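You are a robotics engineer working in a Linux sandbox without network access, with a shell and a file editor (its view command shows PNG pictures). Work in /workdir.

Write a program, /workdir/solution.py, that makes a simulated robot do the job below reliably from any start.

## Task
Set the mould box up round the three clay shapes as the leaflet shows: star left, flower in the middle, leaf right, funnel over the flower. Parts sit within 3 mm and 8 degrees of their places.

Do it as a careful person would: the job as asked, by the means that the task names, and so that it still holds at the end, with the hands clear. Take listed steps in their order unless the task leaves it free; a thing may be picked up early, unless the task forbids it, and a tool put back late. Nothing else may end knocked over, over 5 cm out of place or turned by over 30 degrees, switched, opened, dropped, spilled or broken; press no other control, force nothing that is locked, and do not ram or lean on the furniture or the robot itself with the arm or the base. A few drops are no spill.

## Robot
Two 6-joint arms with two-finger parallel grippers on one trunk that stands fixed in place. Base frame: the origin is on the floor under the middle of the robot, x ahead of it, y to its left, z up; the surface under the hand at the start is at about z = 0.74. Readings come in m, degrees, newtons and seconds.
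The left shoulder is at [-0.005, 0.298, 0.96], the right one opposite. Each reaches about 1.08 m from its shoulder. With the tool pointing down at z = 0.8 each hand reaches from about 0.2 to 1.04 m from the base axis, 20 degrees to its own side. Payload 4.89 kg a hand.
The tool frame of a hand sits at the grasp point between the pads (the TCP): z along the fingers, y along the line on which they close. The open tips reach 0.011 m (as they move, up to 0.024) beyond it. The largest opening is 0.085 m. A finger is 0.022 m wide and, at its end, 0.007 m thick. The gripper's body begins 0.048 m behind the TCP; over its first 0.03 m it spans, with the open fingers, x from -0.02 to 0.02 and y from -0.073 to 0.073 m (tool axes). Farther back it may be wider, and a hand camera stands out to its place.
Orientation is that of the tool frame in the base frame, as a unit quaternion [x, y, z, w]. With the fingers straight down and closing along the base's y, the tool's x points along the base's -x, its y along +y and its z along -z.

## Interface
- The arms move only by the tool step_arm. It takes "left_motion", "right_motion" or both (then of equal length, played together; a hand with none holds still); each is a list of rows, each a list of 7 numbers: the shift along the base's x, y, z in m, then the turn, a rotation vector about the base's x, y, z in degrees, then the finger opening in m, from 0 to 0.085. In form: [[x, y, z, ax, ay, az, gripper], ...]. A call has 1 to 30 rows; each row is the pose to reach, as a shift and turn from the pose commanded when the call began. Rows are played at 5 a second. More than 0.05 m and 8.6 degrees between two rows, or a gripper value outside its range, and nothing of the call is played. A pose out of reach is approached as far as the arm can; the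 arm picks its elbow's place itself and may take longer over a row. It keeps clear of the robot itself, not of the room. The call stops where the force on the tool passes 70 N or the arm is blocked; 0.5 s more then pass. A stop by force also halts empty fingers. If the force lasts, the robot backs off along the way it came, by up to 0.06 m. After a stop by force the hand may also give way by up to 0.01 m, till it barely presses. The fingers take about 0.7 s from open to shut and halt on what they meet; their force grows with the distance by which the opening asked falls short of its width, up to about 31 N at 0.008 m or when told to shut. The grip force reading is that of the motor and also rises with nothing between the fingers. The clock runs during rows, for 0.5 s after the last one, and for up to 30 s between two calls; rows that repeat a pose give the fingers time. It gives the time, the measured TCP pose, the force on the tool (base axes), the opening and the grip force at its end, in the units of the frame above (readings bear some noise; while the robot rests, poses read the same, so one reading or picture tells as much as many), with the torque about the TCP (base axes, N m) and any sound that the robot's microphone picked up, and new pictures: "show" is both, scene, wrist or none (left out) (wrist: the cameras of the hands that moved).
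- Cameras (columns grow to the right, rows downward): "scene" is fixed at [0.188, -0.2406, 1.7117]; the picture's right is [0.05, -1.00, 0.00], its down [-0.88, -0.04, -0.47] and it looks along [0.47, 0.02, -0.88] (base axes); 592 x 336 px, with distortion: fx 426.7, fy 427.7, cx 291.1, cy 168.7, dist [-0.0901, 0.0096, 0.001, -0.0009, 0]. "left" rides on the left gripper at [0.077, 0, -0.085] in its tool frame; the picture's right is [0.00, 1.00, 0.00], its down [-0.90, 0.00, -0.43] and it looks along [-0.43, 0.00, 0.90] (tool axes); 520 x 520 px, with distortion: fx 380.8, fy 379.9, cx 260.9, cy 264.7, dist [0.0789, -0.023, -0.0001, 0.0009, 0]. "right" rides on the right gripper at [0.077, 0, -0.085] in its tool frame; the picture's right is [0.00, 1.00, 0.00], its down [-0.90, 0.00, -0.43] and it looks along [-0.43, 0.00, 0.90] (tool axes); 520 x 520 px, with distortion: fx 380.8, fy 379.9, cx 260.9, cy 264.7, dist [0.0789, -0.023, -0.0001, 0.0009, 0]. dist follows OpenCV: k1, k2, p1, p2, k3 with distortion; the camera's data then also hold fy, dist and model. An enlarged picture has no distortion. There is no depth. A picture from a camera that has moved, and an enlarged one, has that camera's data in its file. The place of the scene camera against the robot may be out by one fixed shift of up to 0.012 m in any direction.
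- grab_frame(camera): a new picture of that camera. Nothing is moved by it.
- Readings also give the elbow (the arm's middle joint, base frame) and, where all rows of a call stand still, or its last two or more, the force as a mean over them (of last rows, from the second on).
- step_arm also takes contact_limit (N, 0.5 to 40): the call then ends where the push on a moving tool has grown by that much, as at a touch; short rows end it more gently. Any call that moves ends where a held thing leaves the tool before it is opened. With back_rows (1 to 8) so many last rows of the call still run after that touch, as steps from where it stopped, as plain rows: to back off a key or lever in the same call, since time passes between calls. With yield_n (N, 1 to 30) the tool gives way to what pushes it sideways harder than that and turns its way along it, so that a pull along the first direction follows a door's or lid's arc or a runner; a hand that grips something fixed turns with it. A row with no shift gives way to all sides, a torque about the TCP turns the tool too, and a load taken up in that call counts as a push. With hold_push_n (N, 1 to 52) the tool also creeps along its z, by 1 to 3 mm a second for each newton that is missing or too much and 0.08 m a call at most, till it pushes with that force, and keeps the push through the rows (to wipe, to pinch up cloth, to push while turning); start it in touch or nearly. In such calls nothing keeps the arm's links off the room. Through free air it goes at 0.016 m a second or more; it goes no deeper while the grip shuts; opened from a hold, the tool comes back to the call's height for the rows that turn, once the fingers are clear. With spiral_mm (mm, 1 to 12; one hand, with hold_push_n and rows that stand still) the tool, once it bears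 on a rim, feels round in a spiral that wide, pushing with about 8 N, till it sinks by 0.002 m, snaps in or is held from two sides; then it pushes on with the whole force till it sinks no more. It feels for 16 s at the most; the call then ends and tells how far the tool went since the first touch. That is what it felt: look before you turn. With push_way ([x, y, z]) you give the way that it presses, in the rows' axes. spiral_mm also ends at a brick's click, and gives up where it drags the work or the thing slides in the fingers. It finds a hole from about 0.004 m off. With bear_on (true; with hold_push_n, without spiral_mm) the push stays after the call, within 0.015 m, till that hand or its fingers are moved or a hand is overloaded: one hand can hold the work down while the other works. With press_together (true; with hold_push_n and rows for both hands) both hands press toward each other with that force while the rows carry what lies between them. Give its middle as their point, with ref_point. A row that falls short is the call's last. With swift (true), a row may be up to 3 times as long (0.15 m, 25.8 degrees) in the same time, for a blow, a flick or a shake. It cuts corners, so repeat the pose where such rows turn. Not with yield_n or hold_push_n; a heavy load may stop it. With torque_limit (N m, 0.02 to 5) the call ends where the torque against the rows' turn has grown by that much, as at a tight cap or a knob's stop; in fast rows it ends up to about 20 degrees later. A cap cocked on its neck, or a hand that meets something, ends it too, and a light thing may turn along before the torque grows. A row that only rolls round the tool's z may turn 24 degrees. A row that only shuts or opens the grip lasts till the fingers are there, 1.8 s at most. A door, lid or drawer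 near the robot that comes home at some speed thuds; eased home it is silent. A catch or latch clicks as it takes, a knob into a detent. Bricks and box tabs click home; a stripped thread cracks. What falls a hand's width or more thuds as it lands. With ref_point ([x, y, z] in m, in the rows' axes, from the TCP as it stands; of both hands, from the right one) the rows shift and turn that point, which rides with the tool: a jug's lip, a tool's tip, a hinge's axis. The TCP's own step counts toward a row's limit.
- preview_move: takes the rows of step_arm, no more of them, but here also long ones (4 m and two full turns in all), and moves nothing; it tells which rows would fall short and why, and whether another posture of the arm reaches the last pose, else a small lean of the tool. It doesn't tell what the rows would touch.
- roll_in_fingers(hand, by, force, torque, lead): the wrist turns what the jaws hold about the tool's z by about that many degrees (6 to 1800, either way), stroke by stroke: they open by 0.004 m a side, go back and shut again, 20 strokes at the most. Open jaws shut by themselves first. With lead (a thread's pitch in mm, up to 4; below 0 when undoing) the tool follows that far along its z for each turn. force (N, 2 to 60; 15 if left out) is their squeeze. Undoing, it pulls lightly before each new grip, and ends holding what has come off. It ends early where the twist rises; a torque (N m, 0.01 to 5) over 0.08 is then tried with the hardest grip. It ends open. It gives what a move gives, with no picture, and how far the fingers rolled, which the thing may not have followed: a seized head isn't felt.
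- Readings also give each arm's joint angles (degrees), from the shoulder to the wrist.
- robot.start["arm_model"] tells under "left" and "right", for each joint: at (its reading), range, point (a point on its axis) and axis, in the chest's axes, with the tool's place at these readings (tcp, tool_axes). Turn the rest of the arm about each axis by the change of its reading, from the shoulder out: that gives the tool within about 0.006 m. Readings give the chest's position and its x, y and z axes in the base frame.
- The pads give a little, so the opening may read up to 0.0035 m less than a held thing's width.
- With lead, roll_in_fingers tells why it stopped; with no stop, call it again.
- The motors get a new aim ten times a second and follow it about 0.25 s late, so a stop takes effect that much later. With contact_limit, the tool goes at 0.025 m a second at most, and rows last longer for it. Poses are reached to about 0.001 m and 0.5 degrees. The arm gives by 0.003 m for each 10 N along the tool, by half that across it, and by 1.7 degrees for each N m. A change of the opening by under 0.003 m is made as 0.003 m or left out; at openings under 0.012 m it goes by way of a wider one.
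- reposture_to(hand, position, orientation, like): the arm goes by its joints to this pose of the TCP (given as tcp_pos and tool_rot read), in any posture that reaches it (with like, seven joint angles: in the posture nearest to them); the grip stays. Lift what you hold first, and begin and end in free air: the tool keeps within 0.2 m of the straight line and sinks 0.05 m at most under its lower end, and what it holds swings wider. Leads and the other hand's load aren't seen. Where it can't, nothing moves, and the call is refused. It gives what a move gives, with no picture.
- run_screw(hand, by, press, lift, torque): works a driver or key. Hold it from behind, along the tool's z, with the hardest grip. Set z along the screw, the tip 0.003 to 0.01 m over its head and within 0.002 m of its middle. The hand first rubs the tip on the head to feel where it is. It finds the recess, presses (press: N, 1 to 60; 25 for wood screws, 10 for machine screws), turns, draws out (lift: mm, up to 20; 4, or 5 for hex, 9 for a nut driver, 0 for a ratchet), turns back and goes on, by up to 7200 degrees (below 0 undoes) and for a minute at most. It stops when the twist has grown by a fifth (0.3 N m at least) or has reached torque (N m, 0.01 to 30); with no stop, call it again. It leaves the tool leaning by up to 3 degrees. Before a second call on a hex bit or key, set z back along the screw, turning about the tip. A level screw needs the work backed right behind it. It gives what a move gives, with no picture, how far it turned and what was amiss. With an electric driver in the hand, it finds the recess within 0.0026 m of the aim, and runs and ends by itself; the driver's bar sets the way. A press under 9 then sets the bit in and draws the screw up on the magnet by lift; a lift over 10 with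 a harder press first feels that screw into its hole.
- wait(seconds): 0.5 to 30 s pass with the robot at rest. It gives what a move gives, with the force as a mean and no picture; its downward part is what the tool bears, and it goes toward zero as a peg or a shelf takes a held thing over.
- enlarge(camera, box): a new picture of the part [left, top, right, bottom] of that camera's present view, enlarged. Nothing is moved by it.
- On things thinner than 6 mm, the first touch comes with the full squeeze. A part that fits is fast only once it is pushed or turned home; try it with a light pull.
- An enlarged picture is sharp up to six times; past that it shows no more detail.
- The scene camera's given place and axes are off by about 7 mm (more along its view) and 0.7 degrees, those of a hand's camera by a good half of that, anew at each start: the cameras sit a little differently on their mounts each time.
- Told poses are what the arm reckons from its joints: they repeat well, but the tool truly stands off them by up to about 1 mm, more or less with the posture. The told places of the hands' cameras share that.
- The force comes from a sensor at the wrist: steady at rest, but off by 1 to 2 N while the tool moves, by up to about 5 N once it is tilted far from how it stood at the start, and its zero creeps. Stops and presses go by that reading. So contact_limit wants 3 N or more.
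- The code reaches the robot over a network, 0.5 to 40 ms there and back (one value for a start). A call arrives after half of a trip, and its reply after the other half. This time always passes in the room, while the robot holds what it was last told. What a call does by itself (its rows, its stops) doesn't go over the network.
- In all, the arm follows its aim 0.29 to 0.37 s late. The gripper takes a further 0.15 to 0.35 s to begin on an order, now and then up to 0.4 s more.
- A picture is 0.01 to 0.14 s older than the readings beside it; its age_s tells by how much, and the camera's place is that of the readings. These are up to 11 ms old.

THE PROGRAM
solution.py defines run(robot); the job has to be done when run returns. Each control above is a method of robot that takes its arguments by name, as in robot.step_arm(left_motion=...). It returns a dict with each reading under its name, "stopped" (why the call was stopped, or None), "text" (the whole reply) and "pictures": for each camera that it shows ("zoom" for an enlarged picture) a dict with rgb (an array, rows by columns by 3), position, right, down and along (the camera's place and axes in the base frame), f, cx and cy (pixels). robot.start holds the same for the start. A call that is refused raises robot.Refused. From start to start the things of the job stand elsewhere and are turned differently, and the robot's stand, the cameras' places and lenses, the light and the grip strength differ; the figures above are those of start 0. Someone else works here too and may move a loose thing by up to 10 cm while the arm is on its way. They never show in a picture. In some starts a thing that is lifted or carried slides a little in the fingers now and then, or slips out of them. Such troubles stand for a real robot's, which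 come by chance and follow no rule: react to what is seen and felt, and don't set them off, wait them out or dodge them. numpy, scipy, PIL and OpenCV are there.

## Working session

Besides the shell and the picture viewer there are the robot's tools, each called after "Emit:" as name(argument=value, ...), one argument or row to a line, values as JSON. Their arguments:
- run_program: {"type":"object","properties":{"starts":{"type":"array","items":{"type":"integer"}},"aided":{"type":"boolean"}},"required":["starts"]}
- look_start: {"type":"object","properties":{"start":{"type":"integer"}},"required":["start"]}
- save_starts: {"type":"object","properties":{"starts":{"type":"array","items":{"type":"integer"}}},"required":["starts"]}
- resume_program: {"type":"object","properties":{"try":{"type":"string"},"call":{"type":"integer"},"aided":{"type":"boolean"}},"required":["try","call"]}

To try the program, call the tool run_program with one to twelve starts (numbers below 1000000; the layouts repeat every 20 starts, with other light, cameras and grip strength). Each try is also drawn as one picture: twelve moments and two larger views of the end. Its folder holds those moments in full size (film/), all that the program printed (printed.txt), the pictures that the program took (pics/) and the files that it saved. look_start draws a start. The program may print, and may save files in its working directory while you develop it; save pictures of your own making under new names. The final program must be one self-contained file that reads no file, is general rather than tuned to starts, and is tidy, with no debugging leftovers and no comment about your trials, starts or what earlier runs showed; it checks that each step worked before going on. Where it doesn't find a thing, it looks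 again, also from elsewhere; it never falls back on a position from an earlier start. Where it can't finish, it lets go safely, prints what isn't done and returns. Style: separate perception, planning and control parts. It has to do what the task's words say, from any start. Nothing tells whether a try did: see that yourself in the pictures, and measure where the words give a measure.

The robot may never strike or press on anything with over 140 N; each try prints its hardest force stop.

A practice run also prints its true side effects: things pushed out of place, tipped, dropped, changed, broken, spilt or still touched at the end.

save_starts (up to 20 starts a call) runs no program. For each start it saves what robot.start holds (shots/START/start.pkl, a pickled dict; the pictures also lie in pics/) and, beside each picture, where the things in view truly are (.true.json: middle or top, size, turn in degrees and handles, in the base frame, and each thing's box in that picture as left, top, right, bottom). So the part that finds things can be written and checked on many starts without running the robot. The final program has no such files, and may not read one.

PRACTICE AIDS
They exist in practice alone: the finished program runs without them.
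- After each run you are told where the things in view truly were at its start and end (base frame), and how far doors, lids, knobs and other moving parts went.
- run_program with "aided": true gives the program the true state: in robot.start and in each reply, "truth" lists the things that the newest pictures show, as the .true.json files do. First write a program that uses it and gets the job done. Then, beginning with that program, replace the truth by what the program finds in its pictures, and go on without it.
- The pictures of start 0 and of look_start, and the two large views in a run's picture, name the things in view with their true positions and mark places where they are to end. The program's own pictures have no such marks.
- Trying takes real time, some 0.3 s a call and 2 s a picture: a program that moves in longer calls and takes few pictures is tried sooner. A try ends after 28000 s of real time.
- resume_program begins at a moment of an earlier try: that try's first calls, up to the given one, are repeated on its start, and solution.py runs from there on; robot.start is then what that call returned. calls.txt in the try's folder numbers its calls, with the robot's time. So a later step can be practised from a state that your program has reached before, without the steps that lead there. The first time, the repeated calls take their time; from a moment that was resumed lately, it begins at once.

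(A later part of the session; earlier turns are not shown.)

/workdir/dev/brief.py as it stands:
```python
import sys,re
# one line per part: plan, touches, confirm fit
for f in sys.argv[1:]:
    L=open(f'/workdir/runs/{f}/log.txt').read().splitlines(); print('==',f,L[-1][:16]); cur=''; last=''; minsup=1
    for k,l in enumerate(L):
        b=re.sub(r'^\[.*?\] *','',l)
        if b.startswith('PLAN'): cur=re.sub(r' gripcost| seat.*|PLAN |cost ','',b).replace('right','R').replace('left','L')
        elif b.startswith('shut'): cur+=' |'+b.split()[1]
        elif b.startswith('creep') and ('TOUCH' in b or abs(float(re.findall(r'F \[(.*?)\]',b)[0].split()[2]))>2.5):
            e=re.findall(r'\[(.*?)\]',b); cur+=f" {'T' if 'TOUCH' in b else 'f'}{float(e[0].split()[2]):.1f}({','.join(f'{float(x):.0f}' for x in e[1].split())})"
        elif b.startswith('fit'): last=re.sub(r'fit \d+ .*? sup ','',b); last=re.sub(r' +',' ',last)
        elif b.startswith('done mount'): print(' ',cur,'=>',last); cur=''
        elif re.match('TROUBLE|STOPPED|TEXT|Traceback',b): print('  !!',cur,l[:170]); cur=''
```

Emit:
run_program(
  starts=[19,20,22,24,26,28,30,31,32,33],
  aided=true,
)

```text
start 19: the program ran to its end; ended at 958 s after 494 calls; force stops 0; side effects: none; picture: runs/014_start19/film.png
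truly, at the start (base frame, m): cream clay star middle [0.544, -0.17, 0.751], turned 52.0 degrees; brown clay flower middle [0.547, -0.317, 0.751], turned 116.0 degrees; grey clay leaf middle [0.595, -0.1, 0.764], turned -173.0 degrees; pink key stud middle [0.639, -0.138, 0.764], turned 5.0 degrees; pink key stud middle [0.589, 0.064, 0.764], turned -9.0 degrees; long blue wall middle [0.633, 0.19, 0.781], turned -90.0 degrees; long blue wall middle [0.743, 0.19, 0.781], turned -90.0 degrees; short blue wall middle [0.798, 0.19, 0.781], turned -90.0 degrees; short blue wall middle [0.688, 0.19, 0.781], turned -90.0 degrees; orange corner clip middle [0.818, -0.19, 0.761], turned 156.0 degrees; orange corner clip middle [0.707, -0.236, 0.761], turned 66.0 degrees; orange corner clip middle [0.756, -0.172, 0.761], turned -90.0 degrees; orange corner clip middle [0.785, -0.247, 0.761], turned -10.0 degrees; white funnel bridge middle [0.819, -0.371, 0.773], turned -42.0 degrees; black mould base middle [0.728, -0.03, 0.763], turned -90.0 degrees; mould parts board middle [0.718, -0.03, 0.753], turned -90.0 degrees
truly, at the end (base frame, m): cream clay star middle [0.728, 0.012, 0.775], turned 90.0 degrees; brown clay flower middle [0.728, -0.03, 0.775], turned 91.0 degrees; grey clay leaf middle [0.728, -0.072, 0.775], turned -90.0 degrees; pink key stud middle [0.754, -0.009, 0.776], turned 96.0 degrees; pink key stud middle [0.702, -0.051, 0.776], turned -75.0 degrees; long blue wall middle [0.768, -0.03, 0.788], turned -90.0 degrees; long blue wall middle [0.687, -0.03, 0.788], turned -90.0 degrees; short blue wall middle [0.728, -0.098, 0.788], turned 0.0 degrees; short blue wall middle [0.728, 0.038, 0.788], turned -180.0 degrees; orange corner clip middle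 [0.695, 0.031, 0.811], turned -90.0 degrees; orange corner clip middle [0.695, -0.091, 0.811], turned 0.0 degrees; orange corner clip middle [0.761, 0.031, 0.811], turned 180.0 degrees; orange corner clip middle [0.761, -0.09, 0.811], turned 90.0 degrees; white funnel bridge middle [0.728, -0.03, 0.827], turned -90.0 degrees; black mould base middle [0.728, -0.03, 0.763], turned -90.0 degrees; mould parts board middle [0.718, -0.03, 0.753], turned -90.0 degrees
The stud is in place.
The stud is in place.
The flower is in place.
The leaf is in place.
The star is in place.
The long wall is in place.
The long wall is in place.
The short wall is in place.
The short wall is in place.
The clip is in place.
The clip is in place.
Trouble: the clip is no longer where it was
The clip is in place.
The clip is in place.
The bridge is in place.
The mould box is set up.

start 20: the program ran to its end; ended at 870 s after 441 calls; force stops 0; side effects: none; picture: runs/014_start20/film.png
truly, at the start (base frame, m): cream clay star middle [0.461, -0.365, 0.751], turned 156.0 degrees; brown clay flower middle [0.603, -0.4, 0.763], turned 55.0 degrees; grey clay leaf middle [0.563, -0.27, 0.765], turned -90.0 degrees; pink key stud middle [0.484, -0.271, 0.752], turned -31.0 degrees; pink key stud middle [0.554, -0.222, 0.764], turned -168.0 degrees; long blue wall middle [0.583, 0.09, 0.781], turned -90.0 degrees; long blue wall middle [0.693, 0.09, 0.781], turned -90.0 degrees; short blue wall middle [0.748, 0.09, 0.781], turned -90.0 degrees; short blue wall middle [0.638, 0.09, 0.781], turned -90.0 degrees; orange corner clip middle [0.788, -0.293, 0.761], turned 80.0 degrees; orange corner clip middle [0.636, -0.342, 0.761], turned -90.0 degrees; orange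 corner clip middle [0.635, -0.269, 0.761], turned 131.0 degrees; orange corner clip middle [0.802, -0.228, 0.761], turned 14.0 degrees; white funnel bridge middle [0.744, -0.44, 0.773], turned 17.0 degrees; black mould base middle [0.678, -0.13, 0.763], turned -90.0 degrees; mould parts board middle [0.668, -0.13, 0.753], turned -90.0 degrees
truly, at the end (base frame, m): cream clay star middle [0.678, -0.088, 0.775], turned 90.0 degrees; brown clay flower middle [0.679, -0.13, 0.775], turned 90.0 degrees; grey clay leaf middle [0.678, -0.171, 0.775], turned -89.0 degrees; pink key stud middle [0.653, -0.15, 0.776], turned -29.0 degrees; pink key stud middle [0.704, -0.109, 0.776], turned -15.0 degrees; long blue wall middle [0.719, -0.129, 0.788], turned -90.0 degrees; long blue wall middle [0.638, -0.129, 0.788], turned -90.0 degrees; short blue wall middle [0.678, -0.197, 0.788], turned -180.0 degrees; short blue wall middle [0.678, -0.061, 0.788], turned -180.0 degrees; orange corner clip middle [0.712, -0.189, 0.811], turned 90.0 degrees; orange corner clip middle [0.712, -0.069, 0.811], turned -180.0 degrees; orange corner clip middle [0.645, -0.191, 0.811], turned 0.0 degrees; orange corner clip middle [0.645, -0.069, 0.811], turned -90.0 degrees; white funnel bridge middle [0.679, -0.128, 0.827], turned -90.0 degrees; black mould base middle [0.678, -0.129, 0.763], turned -90.0 degrees; mould parts board middle [0.668, -0.13, 0.753], turned -90.0 degrees
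The stud is in place.
The stud is in place.
The flower is in place.
The leaf is in place.
The star is in place.
The long wall is in place.
The long wall is in place.
The short wall is in place.
The short wall is in place.
The clip is in place.
The clip is in place.
The clip is in place.
The clip is in place.
The bridge is in place.
The mould box is set up.

start 22: the program ran to its end; ended at 1113 s after 450 calls; force stops 0; side effects: none; picture: runs/014_start22/film.png
truly, at the start (base frame, m): cream clay star middle [0.606, -0.206, 0.762], turned 31.0 degrees; brown clay flower middle [0.482, -0.36, 0.751], turned 178.0 degrees; grey clay leaf middle [0.465, -0.13, 0.751], turned -2.0 degrees; pink key stud middle [0.503, -0.257, 0.752], turned 54.0 degrees; pink key stud middle [0.551, 0.001, 0.764], turned -38.0 degrees; long blue wall middle [0.583, 0.14, 0.781], turned -90.0 degrees; long blue wall middle [0.693, 0.14, 0.781], turned -90.0 degrees; short blue wall middle [0.748, 0.14, 0.781], turned -90.0 degrees; short blue wall middle [0.638, 0.14, 0.781], turned -90.0 degrees; orange corner clip middle [0.801, -0.079, 0.761], turned -18.0 degrees; orange corner clip middle [0.718, -0.21, 0.761], turned -80.0 degrees; orange corner clip middle [0.792, -0.22, 0.761], turned -101.0 degrees; orange corner clip middle [0.706, -0.292, 0.761], turned -90.0 degrees; white funnel bridge middle [0.782, -0.351, 0.773], turned -171.0 degrees; yellow t-shirt middle [0.667, -0.575, 0.775], its own corners (two of the hem, then the upper outer ends) [[0.587, -0.57, 0.742], [0.662, -0.552, 0.741], [0.684, -0.673, 0.741], [0.607, -0.502, 0.743]], the middle of its top edge [0.759, -0.627, 0.742], 17% lying open; black mould base middle [0.678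, -0.08, 0.763], turned -90.0 degrees
truly, at the end (base frame, m): cream clay star middle [0.606, -0.206, 0.762], turned 31.0 degrees; brown clay flower middle [0.482, -0.36, 0.751], turned 178.0 degrees; grey clay leaf middle [0.465, -0.13, 0.751], turned -2.0 degrees; pink key stud middle [0.652, -0.1, 0.776], turned 96.0 degrees; pink key stud middle [0.585, -0.058, 0.758], turned -175.0 degrees; long blue wall middle [0.583, 0.14, 0.781], turned -90.0 degrees; long blue wall middle [0.693, 0.14, 0.781], turned -90.0 degrees; short blue wall middle [0.748, 0.14, 0.781], turned -90.0 degrees; short blue wall middle [0.638, 0.14, 0.781], turned -90.0 degrees; orange corner clip middle [0.801, -0.079, 0.761], turned -18.0 degrees; orange corner clip middle [0.718, -0.21, 0.761], turned -80.0 degrees; orange corner clip middle [0.792, -0.22, 0.761], turned -101.0 degrees; orange corner clip middle [0.706, -0.292, 0.761], turned -90.0 degrees; white funnel bridge middle [0.782, -0.351, 0.773], turned -171.0 degrees; yellow t-shirt middle [0.667, -0.575, 0.775], its own corners (two of the hem, then the upper outer ends) [[0.587, -0.57, 0.742], [0.662, -0.552, 0.741], [0.684, -0.673, 0.741], [0.607, -0.502, 0.743]], the middle of its top edge [0.759, -0.627, 0.742], 17% lying open
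The stud is in place.
Trouble: the stud has left the left hand
Trouble: the stud has left the left hand
Trouble: the fingers find no room round the stud
Trouble: the fingers find no room round the stud
Trouble: the fingers find no room round the stud
Trouble: the fingers find no room round the stud
Trouble: the fingers find no room round the stud
Trouble: the fingers find no room round the stud
Trouble: the fingers find no room round the stud
Trouble: the fingers find no room round the stud
Trouble: the fingers find no room round the stud
Trouble: the fingers find no room round the stud
Trouble: the fingers find no room round the stud
Trouble: the fingers find no room round the stud
Trouble: the fingers find no room round the stud
Giving up: the fingers find no room round the stud
Not in place: 1 x stud, 1 x star, 1 x flower, 1 x leaf, 2 x long wall, 2 x short wall, 4 x clip, 1 x bridge

start 24: the program ran to its end; ended at 963 s after 485 calls; force stops 0; side effects: none; picture: runs/014_start24/film.png
truly, at the start (base frame, m): cream clay star middle [0.492, -0.285, 0.751], turned -52.0 degrees; brown clay flower middle [0.584, -0.431, 0.763], turned -60.0 degrees; grey clay leaf middle [0.492, -0.223, 0.752], turned -44.0 degrees; pink key stud middle [0.501, 0.016, 0.752], turned 59.0 degrees; pink key stud middle [0.549, -0.021, 0.764], turned 146.0 degrees; long blue wall middle [0.583, 0.14, 0.781], turned -90.0 degrees; long blue wall middle [0.693, 0.14, 0.781], turned -90.0 degrees; short blue wall middle [0.748, 0.14, 0.781], turned -90.0 degrees; short blue wall middle [0.638, 0.14, 0.781], turned -90.0 degrees; orange corner clip middle [0.642, -0.211, 0.761], turned -164.0 degrees; orange corner clip middle [0.789, -0.27, 0.761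], turned -66.0 degrees; orange corner clip middle [0.779, -0.166, 0.761], turned -8.0 degrees; orange corner clip middle [0.71, -0.284, 0.761], turned -155.0 degrees; white funnel bridge middle [0.767, -0.356, 0.773], turned 81.0 degrees; yellow t-shirt middle [0.667, -0.575, 0.775], its own corners (two of the hem, then the upper outer ends) [[0.587, -0.57, 0.742], [0.662, -0.552, 0.741], [0.684, -0.673, 0.741], [0.607, -0.502, 0.743]], the middle of its top edge [0.759, -0.627, 0.742], 17% lying open; black mould base middle [0.678, -0.08, 0.763], turned -90.0 degrees
truly, at the end (base frame, m): cream clay star middle [0.678, -0.039, 0.775], turned -90.0 degrees; brown clay flower middle [0.679, -0.08, 0.775], turned 91.0 degrees; grey clay leaf middle [0.679, -0.123, 0.775], turned 90.0 degrees; pink key stud middle [0.653, -0.102, 0.776], turned -153.0 degrees; pink key stud middle [0.705, -0.06, 0.776], turned -145.0 degrees; long blue wall middle [0.719, -0.08, 0.788], turned -90.0 degrees; long blue wall middle [0.637, -0.081, 0.788], turned -90.0 degrees; short blue wall middle [0.679, -0.149, 0.788], turned -180.0 degrees; short blue wall middle [0.679, -0.013, 0.788], turned -180.0 degrees; orange corner clip middle [0.645, -0.141, 0.811], turned 0.0 degrees; orange corner clip middle [0.645, -0.021, 0.811], turned -90.0 degrees; orange corner clip middle [0.711, -0.141, 0.811], turned 90.0 degrees; orange corner clip middle [0.711, -0.02, 0.811], turned -180.0 degrees; white funnel bridge middle [0.678, -0.082, 0.827], turned 90.0 degrees; black mould base middle [0.678, -0.081, 0.763], turned -90.0 degrees; mould parts board middle [0.668, -0.08, 0.753], turned -90.0 degrees
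The stud is in place.
The stud is in place.
The leaf is in place.
The star is in place.
The flower is in place.
The long wall is in place.
The long wall is in place.
The short wall is in place.
The short wall is in place.
Trouble: the clip is no longer where it was
The clip is in place.
The clip is in place.
The clip is in place.
The clip is in place.
The bridge is in place.
The mould box is set up.

start 26: the program ran to its end; ended at 885 s after 450 calls; force stops 0; side effects: none; picture: runs/014_start26/film.png
truly, at the start (base frame, m): cream clay star middle [0.55, -0.22, 0.75], turned -133.0 degrees; brown clay flower middle [0.51, -0.282, 0.751], turned 66.0 degrees; grey clay leaf middle [0.514, -0.101, 0.752], turned -163.0 degrees; pink key stud middle [0.561, -0.169, 0.752], turned 90.0 degrees; pink key stud middle [0.557, 0.064, 0.752], turned 45.0 degrees; long blue wall middle [0.633, 0.19, 0.781], turned -90.0 degrees; long blue wall middle [0.743, 0.19, 0.781], turned -90.0 degrees; short blue wall middle [0.798, 0.19, 0.781], turned -90.0 degrees; short blue wall middle [0.688, 0.19, 0.781], turned -90.0 degrees; orange corner clip middle [0.846, -0.247, 0.761], turned -135.0 degrees; orange corner clip middle [0.685, -0.242, 0.761], turned -90.0 degrees; orange corner clip middle [0.763, -0.223, 0.761], turned 66.0 degrees; orange corner clip middle [0.85, 0.053, 0.761], turned 88.0 degrees; white funnel bridge middle [0.7, -0.385, 0.773], turned 103.0 degrees; yellow t-shirt middle [0.717, -0.525, 0.775], its own corners (two of the hem, then the upper outer ends) [[0.636, -0.52, 0.742], [0.712, -0.502, 0.741], [0.733, -0.623, 0.741], [0.656, -0.452, 0.743]], the middle of its top edge [0.809, -0.578, 0.742], 17% lying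 open; black mould base middle [0.728, -0.03, 0.763], turned -90.0 degrees
truly, at the end (base frame, m): cream clay star middle [0.728, 0.011, 0.775], turned 90.0 degrees; brown clay flower middle [0.728, -0.03, 0.775], turned 90.0 degrees; grey clay leaf middle [0.728, -0.072, 0.775], turned 90.0 degrees; pink key stud middle [0.754, -0.01, 0.776], turned -43.0 degrees; pink key stud middle [0.702, -0.052, 0.776], turned 28.0 degrees; long blue wall middle [0.769, -0.03, 0.788], turned -90.0 degrees; long blue wall middle [0.688, -0.031, 0.788], turned -90.0 degrees; short blue wall middle [0.729, -0.099, 0.788], turned 0.0 degrees; short blue wall middle [0.728, 0.037, 0.788], turned -180.0 degrees; orange corner clip middle [0.762, -0.091, 0.811], turned 90.0 degrees; orange corner clip middle [0.696, -0.091, 0.811], turned 0.0 degrees; orange corner clip middle [0.761, 0.03, 0.811], turned -180.0 degrees; orange corner clip middle [0.696, 0.03, 0.811], turned -90.0 degrees; white funnel bridge middle [0.728, -0.031, 0.827], turned 90.0 degrees; black mould base middle [0.728, -0.031, 0.763], turned -90.0 degrees; mould parts board middle [0.718, -0.03, 0.753], turned -90.0 degrees
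The stud is in place.
The stud is in place.
The leaf is in place.
The star is in place.
The flower is in place.
The long wall is in place.
The long wall is in place.
The short wall is in place.
The short wall is in place.
The clip is in place.
The clip is in place.
The clip is in place.
The clip is in place.
The bridge is in place.
The mould box is set up.

start 28: the program ran to its end; ended at 816 s after 430 calls; force stops 0; side effects: none; picture: runs/014_start28/film.png
truly, at the start (base frame, m): cream clay star middle [0.538, -0.312, 0.751], turned 6.0 degrees; brown clay flower middle [0.613, -0.34, 0.765], turned -90.0 degrees; grey clay leaf middle [0.54, -0.219, 0.751], turned -69.0 degrees; pink key stud middle [0.612, -0.137, 0.764], turned -23.0 degrees; pink key stud middle [0.653, -0.268, 0.764], turned 41.0 degrees; long blue wall middle [0.633, 0.14, 0.781], turned -90.0 degrees; long blue wall middle [0.743, 0.14, 0.781], turned -90.0 degrees; short blue wall middle [0.798, 0.14, 0.781], turned -90.0 degrees; short blue wall middle [0.688, 0.14, 0.781], turned -90.0 degrees; orange corner clip middle [0.822, -0.212, 0.761], turned -33.0 degrees; orange corner clip middle [0.699, -0.216, 0.761], turned -175.0 degrees; orange corner clip middle [0.845, -0.071, 0.761], turned -23.0 degrees; orange corner clip middle [0.756, -0.278, 0.761], turned 158.0 degrees; white funnel bridge middle [0.742, -0.404, 0.773], turned -141.0 degrees; black mould base middle [0.728, -0.08, 0.763], turned -90.0 degrees; mould parts board middle [0.718, -0.08, 0.753], turned -90.0 degrees
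truly, at the end (base frame, m): cream clay star middle [0.728, -0.039, 0.775], turned -90.0 degrees; brown clay flower middle [0.728, -0.081, 0.775], turned -90.0 degrees; grey clay leaf middle [0.728, -0.123, 0.775], turned -90.0 degrees; pink key stud middle [0.702, -0.102, 0.776], turned -136.0 degrees; pink key stud middle [0.754, -0.059, 0.776], turned 74.0 degrees; long blue wall middle [0.769, -0.08, 0.788], turned -90.0 degrees; long blue wall middle [0.688, -0.081, 0.788], turned -90.0 degrees; short blue wall middle [0.729, -0.149, 0.788], turned 0.0 degrees; short blue wall middle [0.728, -0.013, 0.788], turned -180.0 degrees; orange corner clip middle [0.761, -0.141, 0.811], turned 90.0 degrees; orange corner clip middle [0.696, -0.141, 0.811], turned 0.0 degrees; orange corner clip middle [0.695, -0.02, 0.811], turned -90.0 degrees; orange corner clip middle [0.76, -0.02, 0.811], turned -180.0 degrees; white funnel bridge middle [0.729, -0.081, 0.827], turned 90.0 degrees; black mould base middle [0.728, -0.081, 0.763], turned -90.0 degrees; mould parts board middle [0.718, -0.08, 0.753], turned -90.0 degrees
The stud is in place.
The stud is in place.
The leaf is in place.
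The star is in place.
The flower is in place.
The long wall is in place.
The long wall is in place.
The short wall is in place.
The short wall is in place.
The clip is in place.
The clip is in place.
The clip is in place.
The clip is in place.
The bridge is in place.
The mould box is set up.

start 30: the program ran to its end; ended at 874 s after 449 calls; force stops 0; side effects: none; picture: runs/014_start30/film.png
truly, at the start (base frame, m): cream clay star middle [0.47, -0.214, 0.751], turned 0.0 degrees; brown clay flower middle [0.475, -0.287, 0.751], turned -10.0 degrees; grey clay leaf middle [0.563, -0.1, 0.763], turned 110.0 degrees; pink key stud middle [0.474, -0.168, 0.752], turned 142.0 degrees; pink key stud middle [0.466, -0.13, 0.752], turned 32.0 degrees; long blue wall middle [0.583, 0.19, 0.781], turned -90.0 degrees; long blue wall middle [0.693, 0.19, 0.781], turned -90.0 degrees; short blue wall middle [0.748, 0.19, 0.781], turned -90.0 degrees; short blue wall middle [0.638, 0.19, 0.781], turned -90.0 degrees; orange corner clip middle [0.637, -0.21, 0.761], turned 60.0 degrees; orange corner clip middle [0.801, -0.104, 0.761], turned -88.0 degrees; orange corner clip middle [0.79, 0.157, 0.761], turned 77.0 degrees; orange corner clip middle [0.773, -0.171, 0.761], turned 92.0 degrees; white funnel bridge middle [0.781, -0.333, 0.773], turned -52.0 degrees; black mould base middle [0.678, -0.03, 0.763], turned -90.0 degrees; mould parts board middle [0.668, -0.03, 0.753], turned -90.0 degrees
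truly, at the end (base frame, m): cream clay star middle [0.678, 0.012, 0.775], turned 90.0 degrees; brown clay flower middle [0.678, -0.03, 0.775], turned 90.0 degrees; grey clay leaf middle [0.678, -0.072, 0.775], turned 90.0 degrees; pink key stud middle [0.704, -0.009, 0.776], turned 131.0 degrees; pink key stud middle [0.652, -0.051, 0.776], turned 135.0 degrees; long blue wall middle [0.719, -0.03, 0.788], turned -90.0 degrees; long blue wall middle [0.637, -0.031, 0.788], turned -90.0 degrees; short blue wall middle [0.678, -0.098, 0.788], turned -180.0 degrees; short blue wall middle [0.678, 0.038, 0.788], turned -180.0 degrees; orange corner clip middle [0.645, -0.091, 0.811], turned 1.0 degrees; orange corner clip middle [0.645, 0.03, 0.811], turned -90.0 degrees; orange corner clip middle [0.711, -0.09, 0.811], turned 90.0 degrees; orange corner clip middle [0.711, 0.03, 0.811], turned -180.0 degrees; white funnel bridge middle [0.678, -0.032, 0.827], turned 90.0 degrees; black mould base middle [0.678, -0.03, 0.763], turned -90.0 degrees; mould parts board middle [0.668, -0.03, 0.753], turned -90.0 degrees
The stud is in place.
The stud is in place.
The flower is in place.
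The leaf is in place.
The star is in place.
The long wall is in place.
The long wall is in place.
The short wall is in place.
The short wall is in place.
The clip is in place.
The clip is in place.
The clip is in place.
The clip is in place.
The bridge is in place.
The mould box is set up.

start 31: the program ran to its end; ended at 902 s after 449 calls; force stops 0; side effects: none; picture: runs/014_start31/film.png
truly, at the start (base frame, m): cream clay star middle [0.428, -0.142, 0.751], turned -60.0 degrees; brown clay flower middle [0.446, -0.248, 0.751], turned -95.0 degrees; grey clay leaf middle [0.45, -0.005, 0.752], turned 58.0 degrees; pink key stud middle [0.479, 0.019, 0.764], turned -4.0 degrees; pink key stud middle [0.496, 0.077, 0.764], turned -25.0 degrees; long blue wall middle [0.533, 0.24, 0.781], turned -90.0 degrees; long blue wall middle [0.643, 0.24, 0.781], turned -90.0 degrees; short blue wall middle [0.698, 0.24, 0.781], turned -90.0 degrees; short blue wall middle [0.588, 0.24, 0.781], turned -90.0 degrees; orange corner clip middle [0.585, -0.122, 0.761], turned -90.0 degrees; orange corner clip middle [0.738, -0.155, 0.761], turned -110.0 degrees; orange corner clip middle [0.574, -0.182, 0.761], turned -121.0 degrees; orange corner clip middle [0.678, -0.116, 0.761], turned -127.0 degrees; white funnel bridge middle [0.689, -0.314, 0.773], turned -172.0 degrees; black mould base middle [0.628, 0.02, 0.763], turned -90.0 degrees; mould parts board middle [0.618, 0.02, 0.753], turned -90.0 degrees
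truly, at the end (base frame, m): cream clay star middle [0.628, 0.062, 0.775], turned -89.0 degrees; brown clay flower middle [0.628, 0.02, 0.775], turned 90.0 degrees; grey clay leaf middle [0.628, -0.022, 0.775], turned 90.0 degrees; pink key stud middle [0.602, -0.001, 0.776], turned -46.0 degrees; pink key stud middle [0.654, 0.041, 0.776], turned -9.0 degrees; long blue wall middle [0.669, 0.019, 0.788], turned -90.0 degrees; long blue wall middle [0.587, 0.019, 0.788], turned -90.0 degrees; short blue wall middle [0.628, -0.048, 0.788], turned 180.0 degrees; short blue wall middle [0.628, 0.088, 0.788], turned -180.0 degrees; orange corner clip middle [0.661, 0.08, 0.811], turned -180.0 degrees; orange corner clip middle [0.595, 0.08, 0.811], turned -90.0 degrees; orange corner clip middle [0.595, -0.041, 0.811], turned 0.0 degrees; orange corner clip middle [0.661, -0.041, 0.811], turned 90.0 degrees; white funnel bridge middle [0.628, 0.019, 0.827], turned 90.0 degrees; black mould base middle [0.628, 0.02, 0.763], turned -90.0 degrees; mould parts board middle [0.618, 0.02, 0.753], turned -90.0 degrees
The stud is in place.
The stud is in place.
The star is in place.
The leaf is in place.
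The flower is in place.
The long wall is in place.
The long wall is in place.
The short wall is in place.
The short wall is in place.
The clip is in place.
The clip is in place.
The clip is in place.
The clip is in place.
The bridge is in place.
The mould box is set up.

start 32: the program ran to its end; ended at 901 s after 445 calls; force stops 0; side effects: none; picture: runs/014_start32/film.png
truly, at the start (base frame, m): cream clay star middle [0.476, -0.246, 0.751], turned 139.0 degrees; brown clay flower middle [0.633, -0.32, 0.763], turned 105.0 degrees; grey clay leaf middle [0.603, -0.181, 0.765], turned -69.0 degrees; pink key stud middle [0.578, 0.073, 0.764], turned -112.0 degrees; pink key stud middle [0.555, 0.04, 0.764], turned -173.0 degrees; long blue wall middle [0.583, 0.19, 0.781], turned -90.0 degrees; long blue wall middle [0.693, 0.19, 0.781], turned -90.0 degrees; short blue wall middle [0.748, 0.19, 0.781], turned -90.0 degrees; short blue wall middle [0.638, 0.19, 0.781], turned -90.0 degrees; orange corner clip middle [0.795, 0.05, 0.761], turned 173.0 degrees; orange corner clip middle [0.665, -0.163, 0.761], turned -85.0 degrees; orange corner clip middle [0.795, -0.17, 0.761], turned -14.0 degrees; orange corner clip middle [0.807, -0.08, 0.761], turned 84.0 degrees; white funnel bridge middle [0.776, -0.332, 0.773], turned 28.0 degrees; yellow t-shirt middle [0.667, -0.525, 0.775], its own corners (two of the hem, then the upper outer ends) [[0.587, -0.52, 0.742], [0.662, -0.502, 0.741], [0.684, -0.623, 0.741], [0.606, -0.452, 0.743]], the middle of its top edge [0.759, -0.577, 0.742], 17% lying open; black mould base middle [0.678, -0.03, 0.763], turned -90.0 degrees
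truly, at the end (base frame, m): cream clay star middle [0.678, 0.012, 0.775], turned -90.0 degrees; brown clay flower middle [0.678, -0.03, 0.775], turned -89.0 degrees; grey clay leaf middle [0.678, -0.072, 0.775], turned -90.0 degrees; pink key stud middle [0.653, -0.051, 0.776], turned -172.0 degrees; pink key stud middle [0.705, -0.009, 0.776], turned 127.0 degrees; long blue wall middle [0.719, -0.03, 0.788], turned -90.0 degrees; long blue wall middle [0.638, -0.03, 0.788], turned -90.0 degrees; short blue wall middle [0.678, -0.098, 0.788], turned -180.0 degrees; short blue wall middle [0.678, 0.038, 0.788], turned -180.0 degrees; orange corner clip middle [0.711, 0.03, 0.811], turned -180.0 degrees; orange corner clip middle [0.645, -0.09, 0.811], turned 0.0 degrees; orange corner clip middle [0.711, -0.091, 0.811], turned 91.0 degrees; orange corner clip middle [0.646, 0.031, 0.811], turned -90.0 degrees; white funnel bridge middle [0.678, -0.031, 0.827], turned -90.0 degrees; black mould base middle [0.678, -0.03, 0.763], turned -90.0 degrees; mould parts board middle [0.668, -0.03, 0.753], turned -90.0 degrees
The stud is in place.
The stud is in place.
The leaf is in place.
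The star is in place.
The flower is in place.
The long wall is in place.
The long wall is in place.
The short wall is in place.
The short wall is in place.
The clip is in place.
The clip is in place.
The clip is in place.
The clip is in place.
The bridge is in place.
The mould box is set up.

start 33: the program ran to its end; ended at 940 s after 467 calls; force stops 0; side effects: none; picture: runs/014_start33/film.png
truly, at the start (base frame, m): cream clay star middle [0.47, -0.211, 0.751], turned 154.0 degrees; brown clay flower middle [0.491, -0.276, 0.755], turned 84.0 degrees; grey clay leaf middle [0.474, -0.058, 0.752], turned 1.0 degrees; pink key stud middle [0.492, -0.137, 0.752], turned -146.0 degrees; pink key stud middle [0.613, -0.161, 0.764], turned 151.0 degrees; long blue wall middle [0.583, 0.24, 0.781], turned -90.0 degrees; long blue wall middle [0.693, 0.24, 0.781], turned -90.0 degrees; short blue wall middle [0.748, 0.24, 0.781], turned -90.0 degrees; short blue wall middle [0.638, 0.24, 0.781], turned -90.0 degrees; orange corner clip middle [0.799, -0.185, 0.761], turned -51.0 degrees; orange corner clip middle [0.643, -0.113, 0.761], turned -177.0 degrees; orange corner clip middle [0.699, -0.154, 0.761], turned 101.0 degrees; orange corner clip middle [0.804, -0.073, 0.761], turned -170.0 degrees; white funnel bridge middle [0.735, -0.282, 0.773], turned 150.0 degrees; black mould base middle [0.678, 0.02, 0.763], turned -90.0 degrees; mould parts board middle [0.668, 0.02, 0.753], turned -90.0 degrees
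truly, at the end (base frame, m): cream clay star middle [0.678, 0.062, 0.775], turned -91.0 degrees; brown clay flower middle [0.678, 0.02, 0.775], turned -90.0 degrees; grey clay leaf middle [0.678, -0.022, 0.775], turned 90.0 degrees; pink key stud middle [0.652, -0.001, 0.776], turned -8.0 degrees; pink key stud middle [0.704, 0.041, 0.776], turned 166.0 degrees; long blue wall middle [0.719, 0.02, 0.788], turned -90.0 degrees; long blue wall middle [0.638, 0.02, 0.788], turned -90.0 degrees; short blue wall middle [0.678, -0.048, 0.788], turned -180.0 degrees; short blue wall middle [0.678, 0.088, 0.788], turned 180.0 degrees; orange corner clip middle [0.711, -0.04, 0.811], turned 89.0 degrees; orange corner clip middle [0.645, -0.041, 0.811], turned 0.0 degrees; orange corner clip middle [0.711, 0.08, 0.811], turned -180.0 degrees; orange corner clip middle [0.645, 0.081, 0.811], turned -90.0 degrees; white funnel bridge middle [0.678, 0.021, 0.827], turned 90.0 degrees; black mould base middle [0.678, 0.02, 0.763], turned -90.0 degrees; mould parts board middle [0.668, 0.02, 0.753], turned -90.0 degrees
The stud is in place.
The stud is in place.
The leaf is in place.
The flower is in place.
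The star is in place.
The long wall is in place.
The long wall is in place.
The short wall is in place.
The short wall is in place.
The clip is in place.
The clip is in place.
The clip is in place.
The clip is in place.
The bridge is in place.
The mould box is set up.
```

```bash
cd /workdir; grep -v "^\[.*\]    fit" runs/014_start22/log.txt | cut -c1-220 | head -70; python3 dev/brief.py 014_start19 014_start24 | grep '!!'
```

```text
[58s cpu6] kit base [678.4 -79.  772.9] t0.0 y0.1 board [667.7 -79.6 750.8] t0.0 y0.1
[100s cpu9]    search 13 stud [ 503. -257.  754.] pics [19, 18, 16] sup 0.81/1.00 [ 502.5 -256.6  748.6] t1.3 y-146.7
[100s cpu10]    search 14 stud [552.   2. 765.] pics [14, 13, 15] sup 0.74/1.00 [551.6   1.5 760.8] t1.3 y-128.9
[100s cpu12]    search 15 clip [799. -78. 758.] pics [20, 16, 12] sup 0.94/1.00 [792.6 -82.7 750.3] t0.1 y-17.6
[100s cpu13]    search 16 clip [ 791. -217.  759.] pics [19, 16] sup 0.92/1.00 [ 787.1 -211.   750.1] t1.2 y-101.4
[100s cpu15]    search 17 clip [ 705. -289.  759.] pics [15, 16, 19] sup 0.86/1.00 [ 698.9 -284.4  750.4] t1.1 y-90.5
[100s cpu16]    search 18 clip [ 716. -208.  760.] pics [19, 16, 18] sup 0.88/1.00 [ 709.6 -203.2  750.6] t1.5 y-79.3
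[100s cpu17]    search 19 clip [ 735. -545.  751.] pics [17, 19] sup 0.47/1.00 [ 712.2 -539.   749.8] t89.0 y-76.0
[100s cpu20]    search 20 flower [ 487. -358.  753.] pics [18, 19, 17] sup 0.70/1.00 [ 482.7 -360.3  738.8] t1.0 y-91.6
[100s cpu22]    search 21 star [ 787. -352.  759.] pics [16, 19, 17] sup 0.40/1.00 [ 784.7 -348.6  750.9] t115.1 y89.2
[100s cpu23]    search 22 leaf [ 787. -352.  759.] pics [16, 19, 17] sup 0.40/1.00 [ 791.1 -338.6  783.5] t35.4 y-30.3
[100s cpu25]    search 23 bridge [ 787. -352.  759.] pics [16, 19, 17] sup 0.69/1.00 [ 783.1 -350.8  751.5] t0.5 y99.5
[100s cpu26]    search 24 star [ 610. -203.  763.] pics [19, 18, 16] sup 0.71/1.00 [ 605.  -205.7  760.4] t34.5 y-112.8
[100s cpu27]    search 25 leaf [ 610. -203.  763.] pics [19, 18, 16] sup 0.45/1.00 [ 601.4 -200.6  762.7] t121.2 y109.3
[100s cpu28]    search 26 bridge [ 610. -203.  763.] pics [19, 18, 16] sup 0.61/1.00 [ 573.  -245.6  753. ] t108.4 y90.2
[100s cpu30]    search 27 star [ 468. -133.  752.] pics [18, 20, 16] sup 0.37/1.00 [ 461.4 -131.2  745.2] t107.4 y-40.4
[100s cpu31]    search 28 leaf [ 468. -133.  752.] pics [18, 20, 16] sup 0.75/1.00 [ 464.6 -129.9  751.4] t179.9 y-91.6
[100s cpu32]    search 29 bridge [ 468. -133.  752.] pics [18, 20, 16] sup 0.24/1.00 [ 528.  -135.2  736.6] t74.8 y-88.9
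[100s cpu32] survey [('long wall', None, 583, 141, 780, 0), ('short wall', None, 638, 141, 780, 0), ('long wall', None, 693, 141, 780, 0), ('short wall', None, 748, 141, 780, 1), ('stud', None, 503, -257, 751, 1), ('stud
[133s cpu32] measured right stud [ 503.1 -256.8  751.8] [ 503.1 -256.8  749.8] t0.7 y136.6
[133s cpu37] PLAN stud cost 1.4 right->right w 13/13 gripcost 0.8 tilt 1/0 seat 0 tcp [ 0.   0.  27.5]
[145s cpu37]   creep  err [-0.55  0.13  0.07] 0.50 F [0.  0.  0.3] call 55
[148s cpu37]   creep  err [ 0.04  0.57 -0.53] 0.38 F [0.4 0.7 0.1] call 56
[150s cpu37]  shut 12.5 vs 12.8
[158s cpu37]   creep  err [ 0.5  -0.22 -0.35] 0.24 F [0.3 0.2 0.5] call 63
[160s cpu37]   creep  err [-0.61 -0.45 -0.06] 0.40 F [ 0.7 -0.3  0.3] call 66
[163s cpu37]   creep  err [-0.31  0.15  0.64] 0.20 F [-0.3  0.6  1.7] call 67
[168s cpu37] done insert call 69
[168s cpu37] done mount call 71
[183s cpu38] measured left stud [551.3   1.9 763.3] [551.3   1.9 761.3] t0.4 y-31.0
[183s cpu40] PLAN stud cost 1.2 left->left w 13/13 gripcost 1.0 tilt 0/0 seat 1 tcp [ 0.  -3.  27.5]
[195s cpu40]   creep  err [-0.44  0.01 -0.23] 0.34 F [-0.2 -0.1  0. ] call 80
[197s cpu40]   creep  err [0.16 0.15 0.07] 0.19 F [0.1 0.1 0. ] call 81
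[199s cpu40]  shut 12.5 vs 12.8
[204s cpu40] STOPPED stopped in row 13 (left hand): the held thing left the tool; the commanded pose is now the measured one call 84
[204s cpu40] TROUBLE in advance/mount/insert the stud has left the left hand
[261s cpu44]    search 72 stud [689. -78. 782.] pics [41, 36, 33] sup 0.83/1.00 [693.2 -80.3 779.5] t92.3 y-124.8
[261s cpu44] survey [('long wall', None, 583, 141, 780, 0), ('short wall', None, 638, 141, 780, 0), ('long wall', None, 693, 141, 780, 0), ('short wall', None, 748, 141, 780, 1), ('stud', 0, 653, -100, 775, 0), ('clip', 
[270s cpu44] measured right stud [691.2 -80.1 780.9] [692.8 -81.3 781.1] t92.9 y-125.9
[270s cpu51] PLAN stud cost 7.7 left->right w 5/13 gripcost 1.0 tilt 3/0 seat 1 tcp [ 0.  0. 26.]
[296s cpu52]   creep  err [0.51 0.36 0.37] 0.19 F [-0.3  0.  -0.3] call 118
[298s cpu52]   creep  err [-0.17 -0.61 -0.15] 0.19 F [-0.1 -0.1  0.2] call 119
[300s cpu52]  shut 4.9 vs 5.2
[306s cpu52] STOPPED stopped in row 14 (left hand): the held thing left the tool; the commanded pose is now the measured one call 122
[306s cpu52] TROUBLE in advance/mount/hand_over the stud has left the left hand
[357s cpu55]    search 94 stud [585. -56. 758.] pics [53, 48] sup 0.80/1.00 [584.9 -59.9 758.6] t91.3 y4.5
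[357s cpu55] survey [('long wall', None, 583, 141, 780, 0), ('short wall', None, 638, 141, 780, 0), ('long wall', None, 693, 141, 780, 0), ('short wall', None, 748, 141, 780, 1), ('stud', 0, 652, -100, 775, 0), ('clip', 
[369s cpu55] measured right stud [584.9 -58.2 758.5] [585.  -60.3 758.6] t92.9 y-176.9
[369s cpu60] PLAN stud None
[369s cpu60] TROUBLE in advance/mount the fingers find no room round the stud
[420s cpu62] survey [('long wall', None, 583, 141, 780, 0), ('short wall', None, 638, 141, 780, 0), ('long wall', None, 693, 141, 780, 0), ('short wall', None, 748, 141, 780, 1), ('stud', 0, 652, -100, 775, 0), ('clip', 
[430s cpu62] measured right stud [584.7 -58.3 758.8] [584.8 -60.3 758.9] t93.0 y-177.0
[430s cpu67] PLAN stud None
[430s cpu67] TROUBLE in advance/mount the fingers find no room round the stud
[483s cpu69] survey [('long wall', None, 583, 141, 780, 0), ('short wall', None, 638, 141, 780, 0), ('long wall', None, 693, 141, 780, 0), ('short wall', None, 748, 141, 780, 1), ('stud', 0, 653, -100, 775, 0), ('clip', 
[491s cpu69] measured right stud [584.7 -58.3 758.7] [584.8 -60.4 758.8] t93.2 y-177.1
[491s cpu73] PLAN stud None
[491s cpu73] TROUBLE in advance/mount the fingers find no room round the stud
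[542s cpu75] survey [('long wall', None, 583, 141, 780, 0), ('short wall', None, 638, 141, 780, 0), ('long wall', None, 693, 141, 780, 0), ('short wall', None, 748, 141, 780, 1), ('stud', 0, 652, -100, 775, 0), ('clip', 
[552s cpu76] measured right stud [584.9 -58.1 758.5] [585.  -60.1 758.6] t92.8 y-176.9
[552s cpu80] PLAN stud None
[552s cpu80] TROUBLE in advance/mount the fingers find no room round the stud
[603s cpu82] survey [('long wall', None, 583, 141, 780, 0), ('short wall', None, 638, 141, 780, 0), ('long wall', None, 693, 141, 780, 0), ('short wall', None, 748, 141, 780, 1), ('stud', 0, 652, -100, 775, 0), ('clip', 
[613s cpu82] measured right stud [584.8 -58.2 758.6] [585.  -60.3 758.7] t93.0 y-176.9
[613s cpu87] PLAN stud None
[613s cpu87] TROUBLE in advance/mount the fingers find no room round the stud
[666s cpu89] survey [('long wall', None, 583, 141, 780, 0), ('short wall', None, 638, 141, 780, 0), ('long wall', None, 693, 141, 780, 0), ('short wall', None, 748, 141, 780, 1), ('stud', 0, 653, -100, 775, 0), ('clip', 
[675s cpu89] measured right stud [584.9 -58.3 758.8] [585.  -60.4 758.9] t92.4 y-176.7
[675s cpu94] PLAN stud None
[675s cpu94] TROUBLE in advance/mount the fingers find no room round the stud
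  !! clip 0.3 R->R w 18/18 0.2 tilt 0/0 [757s cpu67] TROUBLE in advance/mount/take the clip is no longer where it was
  !! clip 0.4 R->R w 18/18 0.2 tilt 0/0 [675s cpu62] TROUBLE in advance/mount/take the clip is no longer where it was
```

```bash
cd /workdir; cat src/10_grips.py
```

```text
# =============================================================================================
# Planning: grips, and passing a part from hand to hand
# =============================================================================================

PICK_ROOM, RELEASE_ROOM = 9 * MM, 7 * MM    # how much wider than the part the fingers open
HOVER = 40 * MM
LEAST_GAP, EASY_GAP = 1.2 * MM, 4 * MM
STEEPEST_TOOL = 62
HANDOVER_COST = 5.0


@dataclass(eq=False)
class Grip:
    tool: np.ndarray    # the tool's pose in the part's frame
    width: float
    cost: float


@dataclass
class Transfer:
    """How a part gets into its seat; with two hands they meet with the part in the meeting pose."""
    cost: float
    picker: "Hand"
    pick_grip: Grip
    placer: "Hand"
    place_grip: Grip
    seat: int
    target: np.ndarray  # the part's pose in the base's frame
    meeting: np.ndarray = None


def pad_cover(across, along):
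    """The share of a patch's points that lie well inside the pad; along is measured back from its tip."""
    inside = 5 * MM - np.hypot(np.maximum(np.abs(across) - 6 * MM, 0), np.maximum(5 * MM - along, 0))
    return np.mean(np.clip(inside / (3 * MM), 0, 1) * (along < 30 * MM), axis=-1)


@functools.lru_cache(maxsize=None)
def grips_of(kind):
    """Grips all round each of the part's sites, cheaper the better the pads cover it."""
    depths, offsets = (np.ravel(grid)[:, None] * MM
                       for grid in np.meshgrid([0.5, 2, 3.5, 5, 7, 9], [0, -3, 3, -6, 6, -8.5, 8.5]))
    grips = []
    for site, angle in itertools.product(kind.sites, range(0, 360, 15)):
        middle = np.vstack(site.patches).mean(0)
        z = spin(site.axis, angle) @ (-UP if abs(site.axis[2]) < 0.5 else np.eye(3)[0])
        x = np.cross(site.axis, z)
        cover = np.min([pad_cover((points - middle) @ x - offsets, depths - (points - middle) @ z)
                        for points in site.patches], axis=0)
        costs = site.cost + 3 * (1 - cover) ** 2 + 0.5 * (1 - cover) + (40 * np.abs(offsets) + 5 * depths)[:, 0]
        for k, side in itertools.product(np.flatnonzero(cover > 0.33), (1, -1)):
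            origin = middle + x * offsets[k] + z * (depths[k] - tip_reach(site.width))
            grips.append(Grip(rigid(np.stack([side * x, side * site.axis, z], 1), origin), site.width, costs[k]))
    return grips


@functools.lru_cache(maxsize=None)
def outer_corners(opening):
    """The corners of the fingers and the camera that are the first to meet something."""
    half, tip = opening / 2 / MM, tip_reach(opening) / MM
    corners = [(x, half + y, tip - z) for x, y, z in ((6, 0, 0), (6, 7, 0), (11, 0, 5), (11, 7, 5), (7.5, 13.5, 5.5),
                                                      (11, 7, 15), (14, 32, 36))]
    corners = [(x * a, y * b, z) for x, y, z in corners for a in (1, -1) for b in (1, -1)]
    return np.array(corners + [(107, 21, -78), (107, -21, -78)]) * MM


def rough_costs(grips, poses, obstacles, room):
    """What each grip costs for leaning the tool when the part is in the poses, which differ only in
    place and heading; infinite where a corner of the gripper meets an obstacle in all of them."""
    tools = np.array([grip.tool for grip in grips])
    axes = poses[0][2, :3] @ tools[:, :3, :3]
    tilt = np.degrees(np.arccos(np.clip(-axes[:, 2], -1, 1)))
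    costs = (tilt / 32) ** 2 + tilt / 60 + 4 * axes[:, 1] ** 2
    left = np.flatnonzero(tilt < STEEPEST_TOOL)
    corners = np.array([outer_corners(grip.width + room) for grip in grips]) @ tools[:, :3, :3].transpose(0, 2, 1)
    corners += tools[:, None, :3, 3]
    clear = np.zeros(len(grips), bool)
    for pose in poses:
        clear[left] = obstacles.point_gaps(apply(pose, corners[left]), EASY_GAP).min(1) >= LEAST_GAP
        left = left[~clear[left]]
    return np.where(clear, costs, np.inf)


def gap_cost(obstacles, stages):
    """What the tightest of the (opening, tool pose) stages costs; infinite if it is too tight."""
    gap = EASY_GAP
    for opening, tool in stages:
        gap = min(gap, obstacles.gap(gripper_at(opening), tool, EASY_GAP))
        if gap < LEAST_GAP:
            return np.inf
    return 1.5 * ((EASY_GAP - gap) / (EASY_GAP - LEAST_GAP)) ** 2


def approach(tool, opening):
    return [(opening, backed_off(tool, share * HOVER)) for share in (0, 0.3, 0.65, 1)]


@functools.lru_cache(maxsize=None)
def fits_round(kind, grip):
    """Whether the gripper comes in and shuts without meeting the part anywhere but at the pads."""
    part = Obstacles([(kind.solid, np.eye(4))])
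    return (part.gap(gripper_at(grip.width + 2.5 * MM), grip.tool, 1 * MM) > 0.6 * MM
            and gap_cost(part, approach(grip.tool, grip.width + PICK_ROOM)) < np.inf)


def reach_cost(hand, obstacles, tool):
    """What it costs the arm to work at that pose; infinite if it cannot come and go there."""
    joints = obstacles.joints_for(hand.kinematics, tool)
    if joints is None or any(hand.kinematics.inverse(pose, joints) is None
                             for pose in (backed_off(tool, HOVER), shifted(tool, 0.09 * UP))):
        return np.inf
    camera_ahead = tool[:3, 0] @ spin("z", hand.heading_to(tool[:3, 3]))[:, 0]
    return 0.1 * (1 + camera_ahead) + (max(0, 60 - joints[2]) / 50) ** 2 + (max(0, abs(joints[4] - 90) - 40) / 40) ** 2


class TransferPlanner:
    """Finds the cheapest way to bring a part from where it lies into one of the free seats."""

    def __init__(self, scene, part, hands, also=()):
        self.part, self.kind, self.hands, self.base = part, part.kind, hands, scene.base
        self.round_pick = Obstacles(scene.solids(part))
        self.round_seat = Obstacles(scene.solids(part) + list(also))
        self.targets = [(seat, self.kind.places[seat] @ flat_pose(0, 0, 0, turn))
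                        for seat in scene.free_seats(self.kind)[:1 if self.kind in WALLS else None]
                        for turn in self.kind.turns[::4 if len(self.kind.turns) > 2 else 1]]
        self.grips = grips_of(self.kind)
        self.grip_costs = np.array([grip.cost for grip in self.grips])
        self.pick_tilts = rough_costs(self.grips, [part.pose], self.round_pick, PICK_ROOM)
        self.place_tilts = rough_costs(self.grips, [scene.base @ target for _, target in self.targets],
                                       self.round_seat, RELEASE_ROOM)

    def picks(self, grip):
        """The cost for each hand that can pick the part up with the grip."""
        tool = self.part.pose @ grip.tool
        stages = approach(tool, grip.width + PICK_ROOM) + [(grip.width, shifted(tool, UP * rise)) for rise in (0, 0.015)]
        cost = gap_cost(self.round_pick, stages)
        if cost == np.inf or not fits_round(self.kind, grip):
            return {}
        costs = {hand: cost + reach_cost(hand, self.round_pick, tool) for hand in self.hands}
        return {hand: cost for hand, cost in costs.items() if cost < np.inf}

    def places(self, grip, hands):
        """The (cost, seat, target) of the best placing for each of the hands that has one."""
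        best = {}
        for seat, target in self.targets:
            tool = self.base @ target @ grip.tool
            stages = [(grip.width, shifted(tool, UP * rise)) for rise in (0, 0.012, 0.03)]
            gaps = gap_cost(self.round_seat, stages + approach(tool, grip.width + RELEASE_ROOM))
            for hand in hands if gaps < np.inf and fits_round(self.kind, grip) else ():
                cost = gaps + reach_cost(hand, self.round_seat, tool)
                if cost < best.get(hand, (np.inf,))[0]:
                    best[hand] = cost, seat, target
            hands = [hand for hand in hands if best.get(hand, (np.inf,))[0] > 0.2]
            if not hands:
                break
        return best

    def with_one_hand(self, most):
        bounds, best = self.grip_costs + self.pick_tilts + self.place_tilts, None
        for k in np.argsort(bounds)[:900]:
            if bounds[k] > (best.cost - 0.4 if best else most):
                break
            grip = self.grips[k]
            picks = {hand: cost for hand, cost in self.picks(grip).items() if not best or bounds[k] + cost < best.cost}
            for hand, (cost, seat, target) in (self.places(grip, picks) if picks else {}).items():
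                if bounds[k] + picks[hand] + cost < (best.cost if best else most):
                    best = Transfer(bounds[k] + picks[hand] + cost, hand, grip, hand, grip, seat, target)
        return best

    def shortlist(self, tilts, options_of):
        """The cheapest workable grips, a few of each direction, with what options_of gives for them."""
        bounds, found, alike = self.grip_costs + tilts, [], collections.Counter()
        for k in np.argsort(bounds)[:1500]:
            grip = self.grips[k]
            direction = (grip.width, *grip.tool[:3, 1:3].round(2).ravel())
            options = bounds[k] < np.inf and len(found) < 60 and alike[direction] < 3 and options_of(grip)
            if options:
                alike[direction] += 1
                found.append((bounds[k], grip, options))
        return found

    def with_two_hands(self):
        firsts = self.shortlist(self.pick_tilts, self.picks)
        seconds = self.shortlist(self.place_tilts, lambda grip: self.places(grip, self.hands))
        transfers = [Transfer(HANDOVER_COST + first + picks[giver] + second + places[taker][0],
                              giver, given, taker, taken, *places[taker][1:])
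                     for (first, given, picks), (second, taken, places) in itertools.product(firsts, seconds)
                     for giver, taker in itertools.product(picks, places)
                     if giver is not taker and given.tool[:3, 2] @ taken.tool[:3, 2] < 0.3]
        fitting = (transfer for transfer in sorted(transfers, key=lambda transfer: transfer.cost)
                   if grips_go_together(transfer.pick_grip, transfer.place_grip))
        for transfer in itertools.islice(fitting, 12):
            transfer.meeting = plan_meeting(transfer, self.round_pick, self.base[2, 3] + 0.2)
            if transfer.meeting is not None:
                return transfer
        return None

    def any_pick(self):
        """The best hand and grip to pick the part up with, whatever comes after."""
        picks = [(bound + cost, hand, grip) for bound, grip, costs in self.shortlist(self.pick_tilts, self.picks)
                 for hand, cost in costs.items()]
        if not picks:
            raise Trouble(f"the fingers find no room round the {self.kind.name}")
        return min(picks, key=lambda pick: pick[0])[1:]

    def cheapest(self):
        """The best transfer, or None."""
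        direct = self.with_one_hand(HANDOVER_COST + 8)
        if direct and direct.cost < HANDOVER_COST + 2:
            return direct
        return min(filter(None, (direct, self.with_two_hands())), key=lambda transfer: transfer.cost, default=None)


def grips_go_together(given, taken):
    """Whether one hand can take hold, and the other let go and leave, without the two touching."""
    return all(gap_cost(Obstacles([(gripper_at(still.width), still.tool)]),
                        [(moving.width, moving.tool)] + approach(moving.tool, moving.width + PICK_ROOM)) < 0.6
               for still, moving in ((given, taken), (taken, given)))


def plan_meeting(transfer, obstacles, height):
    """The part's pose in which both arms can hold it with ease, or None."""
    sides = ((transfer.picker, transfer.pick_grip), (transfer.placer, transfer.place_grip))
    angles = list(itertools.product(range(0, 360, 15), range(45, 181, 15), range(0, 360, 30)))
    turns = Rotation.from_euler("ZYZ", angles, degrees=True).as_matrix() @ transfer.pick_grip.tool[:3, :3].T
    costs = np.zeros(len(turns))
    for hand, grip in sides:
        tools = turns @ grip.tool[:3, :3]
        costs -= tools[:, :, 2] @ unit([0.4, -np.sign(hand.rest[1, 3]), -0.6]) + 0.25 * tools[:, 2, 0]
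    best, found = (np.inf, None), 0
    for k, x in itertools.product(np.argsort(costs)[:300], (0.45, 0.55, 0.65)):
        meeting = rigid(turns[k], (x, 0, height))
        cost = costs[k]
        for hand, grip in sides:
            tool = meeting @ grip.tool
            if cost < best[0]:
                far = obstacles.joints_for(hand.kinematics, backed_off(tool, 3 * HOVER))
                cost += np.inf if far is None else reach_cost(hand, obstacles, tool)
        if cost < best[0]:
            best = cost, meeting
        found += best[1] is not None
        if found > 120:
            break
    return best[1]
```

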